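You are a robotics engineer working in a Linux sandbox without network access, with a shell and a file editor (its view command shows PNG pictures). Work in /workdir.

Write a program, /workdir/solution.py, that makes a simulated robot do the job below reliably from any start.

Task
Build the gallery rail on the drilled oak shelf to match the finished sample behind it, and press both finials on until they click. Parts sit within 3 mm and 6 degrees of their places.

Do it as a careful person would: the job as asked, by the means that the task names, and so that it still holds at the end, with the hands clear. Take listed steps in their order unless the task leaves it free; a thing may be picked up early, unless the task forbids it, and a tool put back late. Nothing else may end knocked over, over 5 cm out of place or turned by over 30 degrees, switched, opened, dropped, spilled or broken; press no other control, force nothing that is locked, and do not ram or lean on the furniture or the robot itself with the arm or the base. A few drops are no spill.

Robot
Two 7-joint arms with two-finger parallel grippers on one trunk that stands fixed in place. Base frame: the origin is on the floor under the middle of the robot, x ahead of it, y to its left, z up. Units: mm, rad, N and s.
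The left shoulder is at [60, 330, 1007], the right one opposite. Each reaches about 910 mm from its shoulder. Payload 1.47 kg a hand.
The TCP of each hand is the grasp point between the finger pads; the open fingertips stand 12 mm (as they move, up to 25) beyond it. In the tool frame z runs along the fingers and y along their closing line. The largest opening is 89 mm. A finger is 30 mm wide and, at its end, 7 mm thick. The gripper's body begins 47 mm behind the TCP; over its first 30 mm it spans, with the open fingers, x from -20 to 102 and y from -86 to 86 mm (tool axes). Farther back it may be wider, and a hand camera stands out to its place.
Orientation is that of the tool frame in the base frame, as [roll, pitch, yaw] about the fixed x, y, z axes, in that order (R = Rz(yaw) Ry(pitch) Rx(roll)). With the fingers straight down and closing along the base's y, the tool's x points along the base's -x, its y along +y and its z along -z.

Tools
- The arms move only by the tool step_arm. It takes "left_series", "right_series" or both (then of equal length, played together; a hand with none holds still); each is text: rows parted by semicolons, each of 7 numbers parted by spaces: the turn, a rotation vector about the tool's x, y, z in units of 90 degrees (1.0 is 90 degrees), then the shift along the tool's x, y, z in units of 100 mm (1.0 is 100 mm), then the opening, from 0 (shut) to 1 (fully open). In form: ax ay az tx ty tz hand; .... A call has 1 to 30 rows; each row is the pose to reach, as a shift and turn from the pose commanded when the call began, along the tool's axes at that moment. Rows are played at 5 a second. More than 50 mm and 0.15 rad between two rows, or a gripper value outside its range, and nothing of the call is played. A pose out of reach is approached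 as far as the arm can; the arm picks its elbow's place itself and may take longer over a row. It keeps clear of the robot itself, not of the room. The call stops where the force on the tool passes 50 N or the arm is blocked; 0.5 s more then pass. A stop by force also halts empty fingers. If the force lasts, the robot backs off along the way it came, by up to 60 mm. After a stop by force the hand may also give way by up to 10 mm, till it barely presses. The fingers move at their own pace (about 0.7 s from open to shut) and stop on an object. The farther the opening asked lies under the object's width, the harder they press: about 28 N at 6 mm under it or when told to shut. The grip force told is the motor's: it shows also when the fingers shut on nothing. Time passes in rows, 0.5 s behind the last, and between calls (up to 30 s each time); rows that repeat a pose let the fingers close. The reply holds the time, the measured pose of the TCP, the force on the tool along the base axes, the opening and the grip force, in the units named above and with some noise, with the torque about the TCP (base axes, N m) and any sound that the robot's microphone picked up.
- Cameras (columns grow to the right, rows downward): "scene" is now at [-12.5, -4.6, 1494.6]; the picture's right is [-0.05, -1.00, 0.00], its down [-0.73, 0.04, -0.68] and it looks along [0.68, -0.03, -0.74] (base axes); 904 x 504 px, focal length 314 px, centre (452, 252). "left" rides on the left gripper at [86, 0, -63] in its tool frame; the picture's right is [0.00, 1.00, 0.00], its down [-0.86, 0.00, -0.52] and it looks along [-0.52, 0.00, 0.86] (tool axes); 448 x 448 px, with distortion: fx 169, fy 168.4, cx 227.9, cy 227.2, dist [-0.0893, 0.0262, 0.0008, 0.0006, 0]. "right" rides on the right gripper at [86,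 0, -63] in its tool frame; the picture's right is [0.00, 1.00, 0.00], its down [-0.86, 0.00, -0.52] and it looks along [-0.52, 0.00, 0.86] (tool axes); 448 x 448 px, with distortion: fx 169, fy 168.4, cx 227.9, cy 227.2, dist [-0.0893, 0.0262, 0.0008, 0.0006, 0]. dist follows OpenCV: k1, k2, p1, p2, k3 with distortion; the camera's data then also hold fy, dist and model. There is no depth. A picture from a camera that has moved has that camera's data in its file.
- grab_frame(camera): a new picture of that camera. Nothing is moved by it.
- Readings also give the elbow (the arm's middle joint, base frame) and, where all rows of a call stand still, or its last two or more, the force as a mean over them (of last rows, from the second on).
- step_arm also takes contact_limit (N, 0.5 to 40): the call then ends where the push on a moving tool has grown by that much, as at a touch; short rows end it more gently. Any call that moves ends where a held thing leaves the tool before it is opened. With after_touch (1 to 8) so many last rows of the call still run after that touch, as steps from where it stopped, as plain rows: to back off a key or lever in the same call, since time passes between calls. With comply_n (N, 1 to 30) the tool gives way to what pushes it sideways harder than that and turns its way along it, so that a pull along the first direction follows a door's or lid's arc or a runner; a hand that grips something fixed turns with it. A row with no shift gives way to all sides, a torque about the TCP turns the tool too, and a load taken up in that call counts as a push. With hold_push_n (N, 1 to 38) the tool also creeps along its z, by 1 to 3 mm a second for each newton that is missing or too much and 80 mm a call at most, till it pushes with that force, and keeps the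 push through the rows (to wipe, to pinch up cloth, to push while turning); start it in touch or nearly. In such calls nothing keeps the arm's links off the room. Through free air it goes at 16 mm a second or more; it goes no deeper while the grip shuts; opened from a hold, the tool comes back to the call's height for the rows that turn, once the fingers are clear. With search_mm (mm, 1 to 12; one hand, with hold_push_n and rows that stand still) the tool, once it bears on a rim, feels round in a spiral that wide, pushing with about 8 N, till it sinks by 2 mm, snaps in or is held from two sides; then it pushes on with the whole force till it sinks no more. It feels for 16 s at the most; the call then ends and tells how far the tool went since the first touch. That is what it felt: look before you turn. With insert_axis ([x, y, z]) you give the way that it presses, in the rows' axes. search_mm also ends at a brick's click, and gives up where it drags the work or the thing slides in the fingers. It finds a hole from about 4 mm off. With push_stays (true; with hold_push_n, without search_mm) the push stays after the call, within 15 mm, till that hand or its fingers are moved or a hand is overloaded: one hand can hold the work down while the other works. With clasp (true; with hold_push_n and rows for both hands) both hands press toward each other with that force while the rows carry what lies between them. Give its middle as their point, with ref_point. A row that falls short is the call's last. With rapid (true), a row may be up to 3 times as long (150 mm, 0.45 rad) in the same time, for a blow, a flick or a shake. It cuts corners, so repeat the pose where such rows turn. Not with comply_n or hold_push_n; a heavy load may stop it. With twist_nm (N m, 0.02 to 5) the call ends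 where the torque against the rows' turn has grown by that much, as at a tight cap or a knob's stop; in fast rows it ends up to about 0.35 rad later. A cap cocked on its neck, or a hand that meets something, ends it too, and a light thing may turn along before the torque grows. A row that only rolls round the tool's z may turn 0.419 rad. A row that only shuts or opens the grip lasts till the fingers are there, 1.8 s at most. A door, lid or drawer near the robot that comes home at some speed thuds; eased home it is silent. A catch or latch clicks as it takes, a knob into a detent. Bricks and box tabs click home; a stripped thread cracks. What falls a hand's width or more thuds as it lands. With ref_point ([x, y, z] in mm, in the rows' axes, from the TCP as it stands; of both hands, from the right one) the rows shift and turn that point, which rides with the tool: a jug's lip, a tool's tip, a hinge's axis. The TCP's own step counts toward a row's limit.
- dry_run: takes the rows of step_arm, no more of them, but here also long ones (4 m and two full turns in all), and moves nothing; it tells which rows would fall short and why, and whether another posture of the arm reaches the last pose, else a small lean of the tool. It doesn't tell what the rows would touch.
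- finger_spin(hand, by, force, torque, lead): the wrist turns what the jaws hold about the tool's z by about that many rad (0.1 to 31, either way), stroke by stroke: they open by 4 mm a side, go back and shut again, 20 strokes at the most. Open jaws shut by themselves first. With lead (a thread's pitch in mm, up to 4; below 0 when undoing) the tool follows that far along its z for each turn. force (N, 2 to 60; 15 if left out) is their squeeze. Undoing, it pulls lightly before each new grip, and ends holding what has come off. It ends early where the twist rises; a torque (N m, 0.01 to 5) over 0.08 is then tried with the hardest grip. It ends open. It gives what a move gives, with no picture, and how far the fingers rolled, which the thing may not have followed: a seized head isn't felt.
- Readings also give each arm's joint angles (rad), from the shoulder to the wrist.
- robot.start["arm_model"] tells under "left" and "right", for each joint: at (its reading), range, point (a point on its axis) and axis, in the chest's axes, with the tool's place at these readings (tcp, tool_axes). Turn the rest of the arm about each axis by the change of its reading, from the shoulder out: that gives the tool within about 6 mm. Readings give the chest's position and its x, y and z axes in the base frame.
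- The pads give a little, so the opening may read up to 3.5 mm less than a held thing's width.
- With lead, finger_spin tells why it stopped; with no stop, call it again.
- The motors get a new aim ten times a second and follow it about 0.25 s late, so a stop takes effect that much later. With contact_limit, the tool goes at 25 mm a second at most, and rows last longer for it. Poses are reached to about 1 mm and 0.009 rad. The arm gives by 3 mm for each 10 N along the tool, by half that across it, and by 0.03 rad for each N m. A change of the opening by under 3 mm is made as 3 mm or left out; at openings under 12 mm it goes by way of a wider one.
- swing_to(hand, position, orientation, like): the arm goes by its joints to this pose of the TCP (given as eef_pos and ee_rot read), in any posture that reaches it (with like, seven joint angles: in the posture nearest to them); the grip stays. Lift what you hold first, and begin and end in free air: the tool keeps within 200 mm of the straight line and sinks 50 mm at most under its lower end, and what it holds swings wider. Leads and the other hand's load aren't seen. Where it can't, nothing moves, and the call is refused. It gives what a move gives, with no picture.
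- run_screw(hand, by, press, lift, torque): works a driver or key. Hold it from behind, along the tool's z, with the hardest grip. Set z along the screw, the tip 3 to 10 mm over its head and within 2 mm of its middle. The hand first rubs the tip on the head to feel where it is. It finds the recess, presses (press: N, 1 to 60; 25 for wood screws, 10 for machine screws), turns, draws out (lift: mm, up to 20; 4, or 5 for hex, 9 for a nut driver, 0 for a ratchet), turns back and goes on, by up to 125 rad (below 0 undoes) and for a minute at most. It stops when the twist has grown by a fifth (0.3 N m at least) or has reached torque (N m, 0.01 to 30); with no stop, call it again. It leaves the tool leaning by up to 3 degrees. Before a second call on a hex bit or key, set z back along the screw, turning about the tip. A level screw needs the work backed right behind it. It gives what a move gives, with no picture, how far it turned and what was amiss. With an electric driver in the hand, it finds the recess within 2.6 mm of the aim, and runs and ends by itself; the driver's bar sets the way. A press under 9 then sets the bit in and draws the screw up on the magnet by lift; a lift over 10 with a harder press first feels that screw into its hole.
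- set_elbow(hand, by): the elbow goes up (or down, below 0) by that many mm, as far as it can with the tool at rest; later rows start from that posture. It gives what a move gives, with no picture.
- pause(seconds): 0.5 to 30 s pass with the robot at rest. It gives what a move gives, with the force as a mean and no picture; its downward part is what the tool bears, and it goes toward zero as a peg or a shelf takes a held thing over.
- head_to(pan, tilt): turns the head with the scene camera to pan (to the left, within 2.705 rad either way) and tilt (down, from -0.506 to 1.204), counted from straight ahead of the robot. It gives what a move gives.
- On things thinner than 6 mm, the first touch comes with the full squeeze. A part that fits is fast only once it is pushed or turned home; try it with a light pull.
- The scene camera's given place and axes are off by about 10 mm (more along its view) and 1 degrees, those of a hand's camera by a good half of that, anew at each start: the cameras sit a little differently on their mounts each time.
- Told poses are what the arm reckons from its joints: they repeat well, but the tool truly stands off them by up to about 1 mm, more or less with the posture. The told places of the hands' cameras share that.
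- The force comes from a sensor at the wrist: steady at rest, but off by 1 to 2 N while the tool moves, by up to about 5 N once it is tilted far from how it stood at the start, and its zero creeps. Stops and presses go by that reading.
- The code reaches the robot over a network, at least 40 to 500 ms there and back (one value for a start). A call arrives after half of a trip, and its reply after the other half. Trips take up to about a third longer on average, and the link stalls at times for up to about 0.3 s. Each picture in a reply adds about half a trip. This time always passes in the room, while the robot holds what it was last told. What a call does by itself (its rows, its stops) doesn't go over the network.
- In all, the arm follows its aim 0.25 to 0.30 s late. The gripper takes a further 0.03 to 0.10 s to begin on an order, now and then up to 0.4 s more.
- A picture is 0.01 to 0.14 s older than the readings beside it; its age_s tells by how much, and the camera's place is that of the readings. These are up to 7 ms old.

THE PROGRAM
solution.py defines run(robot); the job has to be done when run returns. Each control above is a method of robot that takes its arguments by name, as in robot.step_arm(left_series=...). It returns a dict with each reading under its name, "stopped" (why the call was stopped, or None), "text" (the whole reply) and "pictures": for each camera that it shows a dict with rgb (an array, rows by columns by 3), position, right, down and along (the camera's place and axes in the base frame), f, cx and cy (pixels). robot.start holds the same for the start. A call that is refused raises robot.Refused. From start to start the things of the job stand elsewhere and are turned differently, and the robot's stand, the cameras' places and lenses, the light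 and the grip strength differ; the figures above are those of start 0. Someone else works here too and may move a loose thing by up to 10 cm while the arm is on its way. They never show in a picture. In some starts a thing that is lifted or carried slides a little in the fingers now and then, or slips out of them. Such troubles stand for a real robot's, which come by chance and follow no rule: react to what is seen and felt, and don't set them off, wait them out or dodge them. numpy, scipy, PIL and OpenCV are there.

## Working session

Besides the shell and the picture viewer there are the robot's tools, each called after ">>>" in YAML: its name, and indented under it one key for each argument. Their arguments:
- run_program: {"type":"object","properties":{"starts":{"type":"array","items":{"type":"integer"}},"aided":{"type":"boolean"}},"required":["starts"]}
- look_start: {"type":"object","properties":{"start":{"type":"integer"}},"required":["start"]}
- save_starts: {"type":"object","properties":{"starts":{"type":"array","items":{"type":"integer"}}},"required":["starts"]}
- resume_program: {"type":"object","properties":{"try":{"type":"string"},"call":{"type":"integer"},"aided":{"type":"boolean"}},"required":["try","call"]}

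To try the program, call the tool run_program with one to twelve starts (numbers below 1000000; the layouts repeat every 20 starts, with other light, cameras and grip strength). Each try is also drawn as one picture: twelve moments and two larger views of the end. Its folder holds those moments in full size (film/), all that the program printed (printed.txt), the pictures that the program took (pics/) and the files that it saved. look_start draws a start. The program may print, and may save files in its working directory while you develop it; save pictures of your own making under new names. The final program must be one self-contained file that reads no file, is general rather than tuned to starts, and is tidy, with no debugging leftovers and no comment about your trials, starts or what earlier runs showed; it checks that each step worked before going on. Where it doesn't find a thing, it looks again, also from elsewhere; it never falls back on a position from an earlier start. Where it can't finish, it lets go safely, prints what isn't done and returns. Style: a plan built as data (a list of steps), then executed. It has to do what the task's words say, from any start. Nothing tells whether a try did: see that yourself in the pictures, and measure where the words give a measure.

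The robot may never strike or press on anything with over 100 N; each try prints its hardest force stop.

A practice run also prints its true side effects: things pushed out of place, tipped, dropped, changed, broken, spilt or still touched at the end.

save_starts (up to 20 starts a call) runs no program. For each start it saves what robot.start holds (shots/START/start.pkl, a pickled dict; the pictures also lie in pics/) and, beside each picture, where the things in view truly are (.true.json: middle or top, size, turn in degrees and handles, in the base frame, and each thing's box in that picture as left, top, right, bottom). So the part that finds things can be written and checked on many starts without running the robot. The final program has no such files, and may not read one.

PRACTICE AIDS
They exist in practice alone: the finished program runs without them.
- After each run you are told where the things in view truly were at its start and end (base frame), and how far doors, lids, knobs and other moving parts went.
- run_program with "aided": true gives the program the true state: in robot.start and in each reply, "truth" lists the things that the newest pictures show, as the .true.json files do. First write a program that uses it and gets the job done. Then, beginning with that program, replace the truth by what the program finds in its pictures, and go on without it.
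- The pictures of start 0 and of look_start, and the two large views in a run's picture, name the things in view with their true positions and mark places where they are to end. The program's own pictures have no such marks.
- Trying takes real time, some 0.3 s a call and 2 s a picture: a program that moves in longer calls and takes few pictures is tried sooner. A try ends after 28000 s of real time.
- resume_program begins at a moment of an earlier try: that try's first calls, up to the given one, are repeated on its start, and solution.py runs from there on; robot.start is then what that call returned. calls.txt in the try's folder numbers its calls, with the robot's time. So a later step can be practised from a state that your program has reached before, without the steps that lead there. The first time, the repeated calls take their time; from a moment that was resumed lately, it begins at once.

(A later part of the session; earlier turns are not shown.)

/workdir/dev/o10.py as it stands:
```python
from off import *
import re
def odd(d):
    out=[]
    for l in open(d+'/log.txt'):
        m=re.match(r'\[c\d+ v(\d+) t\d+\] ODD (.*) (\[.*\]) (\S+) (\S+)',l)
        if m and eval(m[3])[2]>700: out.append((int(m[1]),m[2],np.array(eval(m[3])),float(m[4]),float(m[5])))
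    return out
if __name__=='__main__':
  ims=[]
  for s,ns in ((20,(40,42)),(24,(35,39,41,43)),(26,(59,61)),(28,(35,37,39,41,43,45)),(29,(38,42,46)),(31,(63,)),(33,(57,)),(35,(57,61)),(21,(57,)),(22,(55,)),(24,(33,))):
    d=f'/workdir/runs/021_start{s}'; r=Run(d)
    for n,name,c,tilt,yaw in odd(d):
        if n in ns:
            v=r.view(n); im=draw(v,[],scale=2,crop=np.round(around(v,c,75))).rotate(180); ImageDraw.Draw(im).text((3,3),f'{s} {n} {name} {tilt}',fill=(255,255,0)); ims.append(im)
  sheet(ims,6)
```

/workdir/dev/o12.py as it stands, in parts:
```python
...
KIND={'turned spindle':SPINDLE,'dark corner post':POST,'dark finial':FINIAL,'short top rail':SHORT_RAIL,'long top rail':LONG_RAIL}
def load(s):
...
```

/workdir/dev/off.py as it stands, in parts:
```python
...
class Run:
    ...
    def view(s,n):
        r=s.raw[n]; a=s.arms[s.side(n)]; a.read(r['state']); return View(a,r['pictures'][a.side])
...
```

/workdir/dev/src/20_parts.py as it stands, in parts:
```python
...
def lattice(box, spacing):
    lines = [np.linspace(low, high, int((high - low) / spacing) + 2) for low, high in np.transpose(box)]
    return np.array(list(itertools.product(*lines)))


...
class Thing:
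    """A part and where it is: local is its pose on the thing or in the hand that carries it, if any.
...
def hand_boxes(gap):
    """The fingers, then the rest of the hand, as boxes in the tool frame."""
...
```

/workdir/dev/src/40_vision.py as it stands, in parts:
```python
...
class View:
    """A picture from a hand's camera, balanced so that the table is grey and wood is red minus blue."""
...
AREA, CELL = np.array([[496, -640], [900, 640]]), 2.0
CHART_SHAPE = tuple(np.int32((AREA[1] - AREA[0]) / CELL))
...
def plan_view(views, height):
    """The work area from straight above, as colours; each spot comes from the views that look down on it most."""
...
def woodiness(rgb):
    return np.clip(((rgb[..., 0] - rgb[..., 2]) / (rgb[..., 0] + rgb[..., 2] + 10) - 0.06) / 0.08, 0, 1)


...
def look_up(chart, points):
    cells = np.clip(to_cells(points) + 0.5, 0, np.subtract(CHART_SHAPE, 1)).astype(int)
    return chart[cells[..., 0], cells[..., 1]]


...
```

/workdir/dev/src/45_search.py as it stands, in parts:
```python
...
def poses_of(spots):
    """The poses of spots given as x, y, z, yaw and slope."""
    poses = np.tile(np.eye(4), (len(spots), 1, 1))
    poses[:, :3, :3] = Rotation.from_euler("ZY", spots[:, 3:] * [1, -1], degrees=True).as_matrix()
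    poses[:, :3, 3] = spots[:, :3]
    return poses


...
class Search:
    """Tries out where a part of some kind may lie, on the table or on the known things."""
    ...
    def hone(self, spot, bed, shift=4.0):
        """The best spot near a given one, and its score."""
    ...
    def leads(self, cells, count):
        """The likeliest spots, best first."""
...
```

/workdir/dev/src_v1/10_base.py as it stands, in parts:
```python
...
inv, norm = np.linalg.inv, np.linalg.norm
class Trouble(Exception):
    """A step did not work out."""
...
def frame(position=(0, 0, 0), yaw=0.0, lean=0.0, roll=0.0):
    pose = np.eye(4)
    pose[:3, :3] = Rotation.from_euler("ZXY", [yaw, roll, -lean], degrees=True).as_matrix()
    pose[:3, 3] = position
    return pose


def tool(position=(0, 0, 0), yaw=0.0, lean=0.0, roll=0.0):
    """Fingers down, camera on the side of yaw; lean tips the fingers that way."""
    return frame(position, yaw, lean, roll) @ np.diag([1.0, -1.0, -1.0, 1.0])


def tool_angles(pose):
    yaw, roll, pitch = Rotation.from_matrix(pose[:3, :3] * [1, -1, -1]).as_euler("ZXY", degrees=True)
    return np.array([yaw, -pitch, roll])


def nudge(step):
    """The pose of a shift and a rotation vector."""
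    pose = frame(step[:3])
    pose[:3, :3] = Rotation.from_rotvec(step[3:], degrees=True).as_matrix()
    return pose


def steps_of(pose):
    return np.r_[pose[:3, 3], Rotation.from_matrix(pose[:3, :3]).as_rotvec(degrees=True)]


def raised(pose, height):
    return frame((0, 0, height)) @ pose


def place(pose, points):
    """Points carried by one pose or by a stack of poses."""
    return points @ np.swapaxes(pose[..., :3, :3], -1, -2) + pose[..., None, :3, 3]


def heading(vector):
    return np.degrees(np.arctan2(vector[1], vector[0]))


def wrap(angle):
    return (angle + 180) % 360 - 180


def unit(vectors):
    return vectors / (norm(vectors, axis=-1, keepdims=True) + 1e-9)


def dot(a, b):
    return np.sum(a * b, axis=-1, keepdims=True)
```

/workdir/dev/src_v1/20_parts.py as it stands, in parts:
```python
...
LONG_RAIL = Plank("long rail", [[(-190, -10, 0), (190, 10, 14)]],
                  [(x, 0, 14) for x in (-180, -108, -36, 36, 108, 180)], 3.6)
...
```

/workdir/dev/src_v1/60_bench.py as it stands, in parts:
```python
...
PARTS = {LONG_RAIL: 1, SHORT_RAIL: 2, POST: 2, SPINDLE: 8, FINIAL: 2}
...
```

```bash
cd /workdir/dev; cat > o13.py <<'E'
from o12 import *
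for s in map(int,sys.argv[1:]):
    r,b,n0,O=load(s); views=[r.view(n) for n in range(n0,n0+8)]
    wood=np.max([woodiness(plan_view(views,b.table+h)) for h in (10,30)],axis=0)>0.5
    cells=AREA[0]+2*CELL*np.argwhere((wood&~b.clutter)[::2,::2])
    for kind in PARTS:
        mine=[o for o in O if KIND[o[1]] is kind and o[3]!=0 or KIND[o[1]] is kind and kind not in PEGS]
        while mine:
            S=Search(kind,views,b.things,b.table); L=S.leads(cells,4)
            D=[[norm(sp[:2]-o[2][:2]) for o in mine] for sc,sp in L]
            rank=[i for i,d in enumerate(D) if min(d)<10]
            o=mine[np.argmin(D[rank[0]])] if rank else mine[0]; mine=[m for m in mine if m is not o]
            sp=L[rank[0]][1] if rank else np.r_[o[2][:2],o[2][2]-7,o[4]+90,0]
            C=Search(kind,[r.view(o[0]),r.view(o[0]+1)],b.things,b.table)
            H=[C.hone(sp,bed) for bed in kind.beds]; k=np.argmax([h[0] for h in H]); sc,sp=H[k]
            t=Thing(kind,poses_of(sp[None])[0]@kind.beds[k],rough=True); b.things.append(t)
            print(s,kind.name,o[2],o[3],'rank',rank[:1],np.array([l[0] for l in L]),'close',np.array([h[0] for h in H]),'err',(t.middle-o[2]).round(1),'dyaw %.0f'%((sp[3]-o[4]-(0 if kind is LONG_RAIL else 90)+90)%180-90),'slope %.0f'%sp[4])
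E
python o13.py 20 21 22 24 26 28 29 31 33 35 2>&1 | cut -c1-190
```

```text
20 short rail [ 756. -159.  768.] 0.0 rank [0] [0.96 0.69 0.61 0.58] close [0.96 0.65 0.61 0.94] err [-0.5 -0.6 -0.2] dyaw 0 slope 0
20 spindle [580. 183. 748.] 90.0 rank [0] [0.68 0.68 0.62 0.59] close [0.77] err [ 1.9  1.5 -1.4] dyaw 2 slope 0
20 finial [ 681. -191.  773.] 0.0 rank [1] [0.84 0.76 0.35 0.33] close [0.9  0.67] err [ 0.4 -0.1 -0.5] dyaw 81 slope 0
21 long rail [580.  52. 747.] 0.0 rank [0] [0.99 0.81 0.47 0.47] close [0.98 0.94 0.9  0.94] err [2.2 0.5 0.6] dyaw 0 slope 0
21 short rail [ 749. -149.  747.] 0.0 rank [0] [0.98 0.95 0.71 0.71] close [0.98 0.79 0.78 0.98] err [0.7 1.7 0.6] dyaw 1 slope 0
21 short rail [ 670. -179.  747.] 180.0 rank [0] [0.95 0.68 0.58 0.57] close [0.98 0.92 0.91 0.98] err [ 0.7 -1.7  0.6] dyaw -1 slope 0
21 spindle [599. 222. 748.] 90.0 rank [0] [0.84 0.77 0.69 0.49] close [0.95] err [ 3.2 -2.2  0.1] dyaw -2 slope 0
21 finial [ 666. -140.  749.] 88.0 rank [0] [0.63 0.36 0.34 0.32] close [0.63 0.64] err [0.7 0.6 0.9] dyaw 17 slope 0
22 long rail [592. 157. 747.] 0.0 rank [0] [0.98 0.83 0.45 0.43] close [0.98 0.94 0.91 0.93] err [-0.5 -0.3 -0.2] dyaw 0 slope 0
22 short rail [ 718. -240.  747.] 0.0 rank [0] [0.98 0.94 0.69 0.65] close [0.98 0.76 0.77 0.98] err [ 1.7  0.4 -0.2] dyaw -0 slope 0
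22 short rail [ 667. -179.  747.] 180.0 rank [0] [0.94 0.69 0.65 0.65] close [0.98 0.82 0.82 0.98] err [-0.   1.2 -0.2] dyaw 1 slope 0
22 finial [ 645. -366.  749.] 88.0 rank [0] [0.64 0.62 0.39 0.35] close [0.8  0.81] err [ 2.7 -1.6  0.1] dyaw 2 slope 0
22 finial [ 583. -106.  749.] 88.0 rank [0] [0.62 0.39 0.35 0.33] close [0.8  0.81] err [-0.3 -0.   0.1] dyaw 2 slope 0
24 short rail [ 723. -290.  760.] 165.0 rank [0] [0.76 0.6  0.6  0.49] close [0.96 0.72 0.73 1.  ] err [-1.6  2.6 -2.8] dyaw 2 slope 12
24 post [709. 314. 768.] 90.0 rank [0] [0.59 0.57 0.53 0.35] close [0.69] err [-0.   0.6 -1.1] dyaw 0 slope 0
24 post [758. 151. 752.] 90.0 rank [0] [0.57 0.35 0.34 0.33] close [0.6] err [ 0.2  0.4 -3.1] dyaw 1 slope 0
24 spindle [600.  95. 748.] 90.0 rank [0] [0.97 0.87 0.84 0.67] close [0.98] err [ 0.4 -0.4 -1.6] dyaw 0 slope 0
24 spindle [641. 170. 748.] 90.0 rank [0] [0.87 0.84 0.67 0.67] close [0.88] err [ 0.2 -1.  -1.6] dyaw -6 slope 0
24 spindle [705. 286. 773.] 69.0 rank [2] [0.84 0.67 0.67 0.65] close [0.69] err [-0.4  2.4  0.4] dyaw 75 slope 24
24 finial [ 580. -432.  749.] 88.0 rank [0] [0.61 0.45 0.43 0.37] close [0.69 0.76] err [-0.4  1.5 -0.8] dyaw 5 slope 2
26 long rail [585.  17. 747.] 0.0 rank [0] [0.98 0.83 0.78 0.42] close [0.93 0.9  0.91 0.9 ] err [-0.2  1.8  0.2] dyaw 0 slope 0
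26 short rail [ 740. -275.  747.] 0.0 rank [0] [0.88 0.65 0.64 0.6 ] close [0.98 0.82 0.8  0.98] err [0.2 0.5 0.2] dyaw 1 slope 0
26 post [ 617. -126.  755.] 83.0 rank [0] [0.59 0.31 0.3  0.3 ] close [0.72] err [ 0.2 -0.8  0.1] dyaw -5 slope 9
26 spindle [706. 258. 765.] 97.0 rank [0] [0.92 0.67 0.59 0.49] close [0.97] err [0.6 0.3 0.3] dyaw -23 slope -7
26 spindle [599. 167. 748.] 90.0 rank [2] [0.67 0.59 0.49 0.47] close [0.57] err [ 2.6 -0.8 -0.3] dyaw -0 slope 0
28 short rail [ 756. -242.  748.] 176.0 rank [0] [0.95 0.77 0.71 0.63] close [0.98 0.86 0.86 0.98] err [-0.9  0.6 -0.8] dyaw 0 slope 0
28 post [705. 158. 771.] 90.0 rank [0] [0.79 0.69 0.56 0.49] close [0.87] err [0.6 0.3 0.6] dyaw 0 slope 0
28 post [710. 360. 768.] 90.0 rank [0] [0.56 0.49 0.34 0.33] close [0.67] err [0.  0.  0.6] dyaw -0 slope 0
28 spindle [617. 136. 748.] 90.0 rank [0] [0.98 0.9  0.76 0.71] close [0.98] err [ 0.8 -1.  -0.3] dyaw 2 slope 0
28 spindle [644. 207. 749.] 97.0 rank [0] [0.9  0.71 0.62 0.57] close [0.98] err [-0.7 -1.9 -1.3] dyaw -20 slope 0
28 spindle [699. 338. 777.] 53.0 rank [3] [0.73 0.57 0.54 0.54] close [0.61] err [-3.5 -0.6  7. ] dyaw -5 slope 49
28 finial [ 676. -220.  756.] 51.0 rank [0] [0.59 0.38 0.35 0.31] close [0.68 0.69] err [ 0.5 -1.9  5.9] dyaw -38 slope 41
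29 short rail [ 667. -284.  752.] 72.0 rank [0] [0.97 0.56 0.52 0.51] close [0.74 0.98 0.98 0.74] err [ 2.2  2.7 -0.5] dyaw 0 slope 0
29 post [554. 147. 750.] 90.0 rank [0] [0.49 0.3  0.3  0.3 ] close [0.67] err [0.4 0.2 1.5] dyaw 1 slope 0
29 spindle [624.  16. 748.] 90.0 rank [0] [0.96 0.88 0.68 0.65] close [0.98] err [ 2.2 -0.3  1. ] dyaw 1 slope 0
29 spindle [698. 213. 764.] 90.0 rank [0] [0.88 0.68 0.65 0.55] close [0.91] err [0.3 1.8 3.8] dyaw -1 slope -4
29 spindle [680.  21. 768.] 90.0 rank [1] [0.68 0.65 0.55 0.52] close [0.68] err [ 0.8 -0.1  2.5] dyaw -1 slope 1
29 finial [ 683. -190.  835.] 0.0 rank [1] [0.35 0.32 0.31 0.31] close [0.37 0.35] err [ -6.2 -10.4 -60.3] dyaw -10 slope 0
31 long rail [548. -17. 747.] 0.0 rank [0] [0.99 0.82 0.8  0.35] close [0.98 0.92 0.92 0.93] err [-0.7  0.6  1.7] dyaw 0 slope 0
31 short rail [749. -10. 768.] 0.0 rank [1] [0.88 0.78 0.59 0.46] close [0.89 0.56 0.56 0.9 ] err [-2.1 -0.6  2.1] dyaw 1 slope 0
31 finial [ 625. -180.  749.] 88.0 rank [0] [0.69 0.67 0.36 0.36] close [0.81 0.86] err [-2.9  1.5  2. ] dyaw 4 slope 0
31 finial [ 588. -168.  749.] 88.0 rank [0] [0.67 0.36 0.36 0.35] close [0.77 0.83] err [ 0.  -2.1  2. ] dyaw -6 slope 2
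33 long rail [574.  68. 747.] 0.0 rank [0] [0.99 0.82 0.82 0.59] close [0.98 0.94 0.91 0.94] err [1.3 0.2 0.7] dyaw 0 slope 0
33 short rail [ 744. -260.  750.] 90.0 rank [0] [0.94 0.54 0.54 0.51] close [0.75 0.96 0.98 0.74] err [ 3.2 -1.2  0.7] dyaw -5 slope 0
33 spindle [610.  94. 748.] 90.0 rank [0] [0.98 0.83 0.65 0.55] close [0.98] err [1.1 1.5 0.2] dyaw -0 slope 0
33 spindle [608. 271. 748.] 90.0 rank [0] [0.83 0.65 0.55 0.51] close [0.92] err [3.5 1.6 0.2] dyaw 0 slope 0
33 finial [ 610. -205.  752.] 0.0 rank [0] [0.59 0.37 0.36 0.32] close [0.88 0.71] err [0.8 0.5 0.5] dyaw -34 slope 0
35 long rail [547.  91. 750.] 90.0 rank [0] [0.95 0.49 0.47 0.31] close [0.75 0.96 0.98 0.76] err [ 1.  -0.5 -0.3] dyaw -0 slope 0
35 short rail [ 718. -171.  750.] 90.0 rank [0] [0.93 0.86 0.72 0.56] close [0.74 0.94 0.96 0.74] err [ 3.1 -0.7 -0.3] dyaw -5 slope 0
35 spindle [739.  49. 769.] 90.0 rank [2] [0.68 0.58 0.57 0.53] close [0.68] err [-0.1  0.5 -0.7] dyaw -0 slope 0
35 finial [ 640. -135.  749.] 88.0 rank [0] [0.75 0.72 0.36 0.34] close [0.84 0.92] err [-0.4  0.8 -0. ] dyaw -1 slope 0
35 finial [ 673. -309.  749.] 88.0 rank [0] [0.72 0.36 0.33 0.33] close [0.82 0.85] err [-1.   0.5 -0. ] dyaw -7 slope 2
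```

```bash
cd /workdir; python - <<'E'
import re,glob,collections,numpy as np
R=collections.defaultdict(list); H=collections.defaultdict(list); I=collections.defaultdict(list)
for f in glob.glob('runs/01[7-9]*/log.txt')+glob.glob('runs/02*/log.txt'):
    kind=None; last=None
    for l in open(f):
        m=re.search(r'refresh (\D+) \[.*\] (\S+)',l)
        if m: R[m[1]].append(float(m[2]))
        m=re.search(r'route \S+ \S+ (\D+) \[.* (final|relay)',l)
        if m or '=====' in l:
            if last is not None: H[kind].append(last); last=None
            if m: kind=m[1]+' '+m[2]
        m=re.search(r'put .* to \[(.*)\]',l)
        if m: last=float(m[1].split()[2])
        m=re.search(r'in hand \[.*\] (\S+) at',l)
        if m: I[kind.rsplit(' ',1)[0]].append(float(m[1]))
np.set_printoptions(precision=2,suppress=True,linewidth=170)
for k,v in R.items(): print('refresh',k,len(v),np.sort(v)[:12],np.median(v))
for k,v in H.items(): print('height',k,len(v),np.percentile(v,[0,5,50,90,95,100]))
for k,v in I.items(): v=np.max(np.reshape(v,(-1,2)),axis=1); print('inhand',k,len(v),np.percentile(v,[0,5,10,25,50]))
E
```

```text
refresh rack 143 [0.43 0.59 0.68 0.74 0.8  0.8  0.81 0.86 0.87 0.88 0.89 0.89] 0.98
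refresh shelf 148 [0.52 0.89 0.89 0.91 0.91 0.93 0.94 0.94 0.94 0.95 0.95 0.95] 0.99
refresh short rail 28 [0.   0.86 0.91 0.93 0.93 0.96 0.96 0.96 0.96 0.97 0.97 0.97] 0.98
refresh long rail 11 [0.55 0.72 0.89 0.89 0.92 0.93 0.94 0.96 0.97 0.97 0.99] 0.93
refresh finial 23 [0.   0.   0.   0.92 0.95 0.95 0.95 0.96 0.96 0.96 0.97 0.97] 0.97
height post final 23 [-0.12 -0.1   0.08  0.25  0.28  0.3 ]
height spindle final 92 [-0.45 -0.23  0.01  0.2   0.3   3.6 ]
height short rail final 10 [-0.09 -0.06  0.32  0.99  1.01  1.02]
height short rail relay 3 [-0.54 -0.51 -0.27  0.7   0.82  0.94]
height long rail relay 1 [0.29 0.29 0.29 0.29 0.29 0.29]
height long rail final 3 [0.05 0.12 0.79 3.17 3.47 3.77]
height finial final 3 [0.58 0.73 2.06 2.55 2.61 2.67]
height spindle relay 1 [0.01 0.01 0.01 0.01 0.01 0.01]
inhand post 23 [0.79 0.81 0.82 0.88 0.92]
inhand spindle 95 [0.32 0.63 0.74 0.84 0.93]
inhand short rail 13 [0.75 0.77 0.79 0.91 0.93]
inhand long rail 4 [0.55 0.6  0.66 0.82 0.94]
inhand finial 9 [0.47 0.51 0.55 0.57 0.68]
```

```bash
cd /workdir; grep -H "refresh long rail" runs/0[12]*/log.txt | cut -c1-140; grep -h "in hand" runs/017_start{1,2,18}/log.txt | tail -14 | cut -c1-120; cat > dev/src/30_arm.py <<'E'
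# ---------------------------------------------------------------- the arms

FULL_GAP = 88.7
UPPER_ARM, FOREARM, ELBOW_KINK = 297.7, 351.2, np.radians(12.75)
WRIST_ALONG, WRIST_ACROSS = 247.0, 76.0
AT_EASE = [-0.3, -0.3, 0.0, 2.3, 0.0, 1.1, -0.3]


class Arm:
    """One arm, with the pose that it was last told (aim) and the one that it reports (pose)."""

    def __init__(self, robot, side):
        self.robot, self.side = robot, side
        self.sign = 1 if side == "left" else -1
        self.shoulder = np.add(robot.start["chest position"], robot.start["arm_model"][side]["point"][0])
        self.offset = np.zeros(3)
        self.read(robot.start)
        self.aim, self.gap, self.parked = self.pose, FULL_GAP, False
        self.load, self.held_width = None, 0.0
        picture = robot.start["pictures"][side]
        camera = frame(picture["position"])
        axes = np.transpose([picture["right"], picture["down"], picture["along"]])
        camera[:3, :3] = Rotation.from_matrix(axes).as_matrix()
        self.mount = inv(self.pose) @ camera

    def read(self, reply):
        self.reply = reply
        self.pose = frame(reply[self.side + "_eef_pos"] + self.offset)
        self.pose[:3, :3] = Rotation.from_euler("xyz", reply[self.side + "_ee_rot"]).as_matrix()
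        self.opening = reply[self.side + "_opening"]
        self.force = np.array(reply[self.side + "_ft_force"])

    def call(self, control, **arguments):
        try:
            self.read(control(**arguments))
        except self.robot.Refused as refusal:
            raise Trouble(f"the {self.side} arm refused a move: {refusal}") from None

    @property
    def holding(self):
        return self.load is not None and self.opening > 0.4 * self.held_width

    def bearing(self, point):
        return heading(point - self.shoulder)

    def posture(self, poses):
        """Spare reach, bend of the wrist and turn of the last joint at a stack of poses, elbow up."""
        along = poses[..., :3, 2]
        flange = poses[..., :3, 3] - WRIST_ALONG * along - self.shoulder
        outward = across = unit(flange - dot(flange, along) * along)
        for _ in range(3):
            wrist = flange - WRIST_ACROSS * across
            length, line = norm(wrist, axis=-1, keepdims=True), unit(wrist)
            cosine = (length ** 2 + FOREARM ** 2 - UPPER_ARM ** 2) / (2 * length * FOREARM)
            droop = np.arccos(np.clip(cosine, -1, 1)) + ELBOW_KINK
            forearm = np.cos(droop) * line + np.sin(droop) * unit(line * line[..., 2:] - UP)
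            sideways = forearm - dot(forearm, along) * along
            across = unit(sideways)
        bend = np.degrees(np.arctan2(norm(sideways, axis=-1), dot(forearm, along)[..., 0]))
        bend = np.where(dot(across, outward)[..., 0] > 0, bend, -bend)
        turn = np.degrees(np.arctan2(dot(across, poses[..., :3, 1]), dot(across, poses[..., :3, 0])))
        return UPPER_ARM + FOREARM - length[..., 0], bend, turn[..., 0]

    def strain(self, poses):
        """0 where the arm is at ease; 1 and more where it cannot be relied on."""
        spare, bend, turn = self.posture(poses)
        return (np.maximum(0, (25 - spare) / 20) ** 2 + np.maximum(0, (28 - bend) / 14) ** 2
                + np.maximum(0, (abs(turn) - 140) / 28) ** 2)

    def follow(self, poses, gap=None, stride=45.0, rest=0, **options):
        """Moves through the poses in straight lines; tells whether the last one was reached unstopped."""
        self.gap, self.parked = self.gap if gap is None else min(gap, FULL_GAP), False
        rows, last = [], self.aim
        for pose in poses:
            step = steps_of(inv(last) @ pose)
            count = int(np.ceil(max(norm(step[:3]) / stride, norm(step[3:]) / 7.5, 0.1)))
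            rows += [last @ nudge(step * (i + 1) / count) for i in range(count)]
            last = pose
        rows += [last] * rest
        for first in range(0, len(rows), 30):
            batch = rows[first:first + 30]
            numbers = [np.r_[step[3:] / 90, step[:3] / 100, self.gap / FULL_GAP]
                       for step in (steps_of(inv(self.aim) @ row) for row in batch)]
            series = "; ".join(" ".join(f"{value:.5f}" for value in row) for row in numbers)
            self.call(self.robot.step_arm, **{self.side + "_series": series}, **options)
            self.aim = batch[-1].copy()
            if self.load and not self.holding:
                self.aim = self.pose
                raise Trouble(f"the {self.load.kind.name} slipped out of the fingers")
            if self.reply["stopped"]:
                self.aim[2, 3] = self.pose[2, 3]
            miss = steps_of(inv(self.aim) @ self.pose)
            astray = (norm(miss[:3]) > 6 or norm(miss[3:]) > 2) and (norm(self.force) < 7 or self.reply["stopped"])
            if astray:
                self.aim = self.pose
            if astray or self.reply["stopped"]:
                return False
        return True

    def rise(self, height, **options):
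        return self.follow([raised(self.aim, height)], **options)

    def grip(self, gap):
        self.follow([self.aim], gap, rest=3)

    def shortfall(self, poses, relief, gap=None):
        """How far each of a stack of poses has to rise for hand and load to clear a chart of heights."""
        boxes = np.vstack([hand_boxes(self.gap), hand_boxes(self.gap if gap is None else gap)[:8]])
        points = [lattice(box, 28) for box in boxes]
        if self.load:
            points.append(place(self.load.local, self.load.kind.skin))
        points = place(poses, np.vstack(points))
        return (look_up(np.broadcast_to(relief, CHART_SHAPE), points) - points[..., 2]).max(axis=-1)

    def travel(self, goal, relief, gap=None):
        """Goes to a pose with hand and load kept above a height, or a chart of heights, on the way."""
        ends = []
        for pose in (self.aim, goal):
            angles, bearing = tool_angles(pose), self.bearing(pose[:3, 3])
            angles[0] = bearing + wrap(angles[0] - bearing)
            ends.append(np.r_[pose[:3, 3], angles])
        change, stride = ends[1] - ends[0], 24 if self.load else 44
        count = int(np.ceil(max(norm(change[:3]) / stride, norm(change[3:]) / 7.3, 1)))
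        way = []
        for i in range(count + 1):
            x, y, z, yaw, lean, roll = ends[0] + change * i / count
            choices = np.array([tool((x, y, z), yaw, lean * share, roll) for share in np.linspace(1, 0, 11)])
            choices[:, 2, 3] += np.maximum(0, self.shortfall(choices, relief, gap))
            cost = self.strain(choices) + np.linspace(0, 1, 11) ** 2
            way.append(choices[np.argmin(cost) if 0 < i < count else 0])
        way, rows = np.array(way), np.arange(count + 1)
        way[:, 2, 3] = (way[:, 2, 3] - stride * np.maximum(0, abs(rows - rows[:, None]) - 1)).max(axis=1)
        if not self.follow([way[0], *way, way[-1], goal], gap, rest=1):
            raise Trouble(f"the {self.side} arm did not get where it was sent")
        self.aim = self.aim @ nudge(0.4 * steps_of(inv(self.aim) @ self.pose))

    def park(self, floor):
        """Draws the hand back to its own side and puts the joints at ease."""
        if self.parked:
            return
        self.rise(max(0, floor + 80 - self.pose[2, 3]))
        position = self.shoulder + [370, 120 * self.sign, -20]
        self.call(self.robot.swing_to, hand=self.side, position=position.tolist(), orientation=[np.pi, 0, 0],
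                  like=AT_EASE)
        self.aim, self.parked = self.pose, True

    def settle(self, goal, point, within=0.4, yaw_within=1.0):
        """Comes down to a pose, and again until a point of the tool frame is over its place.

        The arm lands on a coarse grid that shifts with each move, so only the axes that are off are moved.
        """
        self.follow([goal])
        for _ in range(10):
            miss = (place(self.pose, point[None]) - place(goal, point[None]))[0] * [1, 1, 0]
            turn = steps_of(self.pose @ inv(goal))[5]
            off, askew = abs(miss) > within, abs(turn) > yaw_within
            if not (off.any() or askew):
                return
            again = self.aim.copy()
            again[:3, :3] = frame(yaw=-0.7 * turn * askew)[:3, :3] @ again[:3, :3]
            again[:3, 3] -= 0.7 * miss * off
            away = again.copy()
            away[:3, :3] = frame(yaw=1.3 * np.sign(turn) * askew)[:3, :3] @ away[:3, :3]
            away[:3, 3] += 2.6 * np.sign(miss) * off + [0, 0, 2]
            self.follow([away, again])

    def eye(self, position, yaw, lean):
        """The pose that puts the camera at a place, drawn in toward the shoulder as far as need be."""
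        pose = tool(position, yaw, lean)
        pose[:3, 3] -= pose[:3, :3] @ self.mount[:3, 3]
        while self.posture(pose)[0] < 15:
            pose[:2, 3] -= 5 * unit(pose[:2, 3] - self.shoulder[:2])
        return pose

    def look(self):
        return View(self, self.robot.grab_frame(camera=self.side)["pictures"][self.side])


E
```

```text
runs/015_start0/log.txt:[c402 v52 t612] refresh long rail [-0.56 -0.6   0.2   0.01  0.    0.07] 0.97
runs/015_start3/log.txt:[c441 v55 t710] refresh long rail [-0.3   0.13  0.39  0.11 -0.02 -0.1 ] 0.96
runs/016_start3/log.txt:[c441 v1 t709] refresh long rail [-0.34 -0.15  0.42  0.03 -0.01 -0.02] 0.94
runs/017_start1/log.txt:[c425 v52 t606] refresh long rail [-0.45 -0.33 -0.14  0.05  0.   -0.02] 0.89
runs/017_start5/log.txt:[c433 v52 t681] refresh long rail [ 0.05 -1.28  0.77 -0.04  0.01  0.2 ] 0.94
runs/018_start10/log.txt:[c403 v10 t653] refresh long rail [-0.15 -0.68 -0.21 -0.12  0.01 -0.14] 0.99
runs/018_start10/log.txt:[c421 v13 t679] refresh long rail [ 1.2   0.88  0.14 -0.05 -0.    0.1 ] 0.55
runs/019_start10/log.txt:[c423 v1 t682] refresh long rail [ 0.95  0.59  0.34 -0.06  0.01  0.08] 0.72
runs/021_start21/log.txt:[c398 v43 t668] refresh long rail [-1.2   0.44 -0.42 -0.16 -0.01 -0.03] 0.92
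runs/021_start22/log.txt:[c411 v45 t713] refresh long rail [-1.67  0.83 -0.32 -0.   -0.   -0.04] 0.93
runs/021_start26/log.txt:[c342 v46 t502] refresh long rail [-0.27 -0.57 -0.34 -0.05  0.   -0.13] 0.89
runs/021_start31/log.txt:[c401 v47 t750] refresh long rail [-0.41 -0.4  -1.47 -0.07 -0.   -0.27] 0.97
runs/021_start33/log.txt:[c340 v43 t624] refresh long rail [-0.23 -0.35 -0.02  0.02 -0.    0.16] 0.96
runs/021_start35/log.txt:[c358 v47 t590] refresh long rail [-0.68  0.6  -0.26  0.01 -0.   -0.  ] 0.97
[c168 v26 t281] in hand [-0.1  -0.37 -0.14  0.23  0.03  0.05] 0.97 at [ 0. 12.  0.]
[c168 v26 t281] in hand [-0.1  -0.39 -0.17  0.22  0.07  0.05] 0.97 at [ 0. 12.  0.]
[c197 v29 t325] in hand [-0.32 -0.49 -0.41 -0.17  0.31 -0.04] 0.93 at [0. 0. 0.]
[c197 v29 t325] in hand [-0.53 -0.5  -0.25 -0.15  0.5  -0.03] 0.94 at [0. 0. 0.]
[c225 v32 t365] in hand [ 0.11 -0.16  0.1  -0.12  0.2  -0.03] 0.90 at [12.  0.  0.]
[c225 v32 t365] in hand [-0.11 -0.18  0.3  -0.11  0.54 -0.03] 0.94 at [12.  0.  0.]
[c256 v35 t413] in hand [ 0.27  0.2   0.48 -0.17 -0.41 -0.06] 0.91 at [12. 24.  0.]
[c256 v35 t413] in hand [ 0.41  0.32  1.08 -0.11 -1.4  -0.04] 0.97 at [12. 24.  0.]
[c287 v38 t461] in hand [-0.14 -0.12 -0.29 -0.23  0.42 -0.05] 0.85 at [-12.  12.   0.]
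[c287 v38 t461] in hand [-0.22 -0.24 -0.33 -0.26  0.79 -0.06] 0.86 at [-12.  12.   0.]
[c323 v41 t513] in hand [-0.34 -0.61 -0.41 -0.33 -0.4  -0.08] 0.88 at [36. 24.  0.]
[c323 v41 t513] in hand [ 0.36 -0.55 -1.   -0.3  -0.86 -0.07] 0.87 at [36. 24.  0.]
[c357 v44 t563] in hand [ 0.38 -0.58 -0.81  0.07 -0.57 -0.13] 0.97 at [  0. -60.   0.]
[c357 v44 t563] in hand [ 0.45 -0.58 -0.91  0.07 -0.6  -0.13] 0.97 at [  0. -60.   0.]
```

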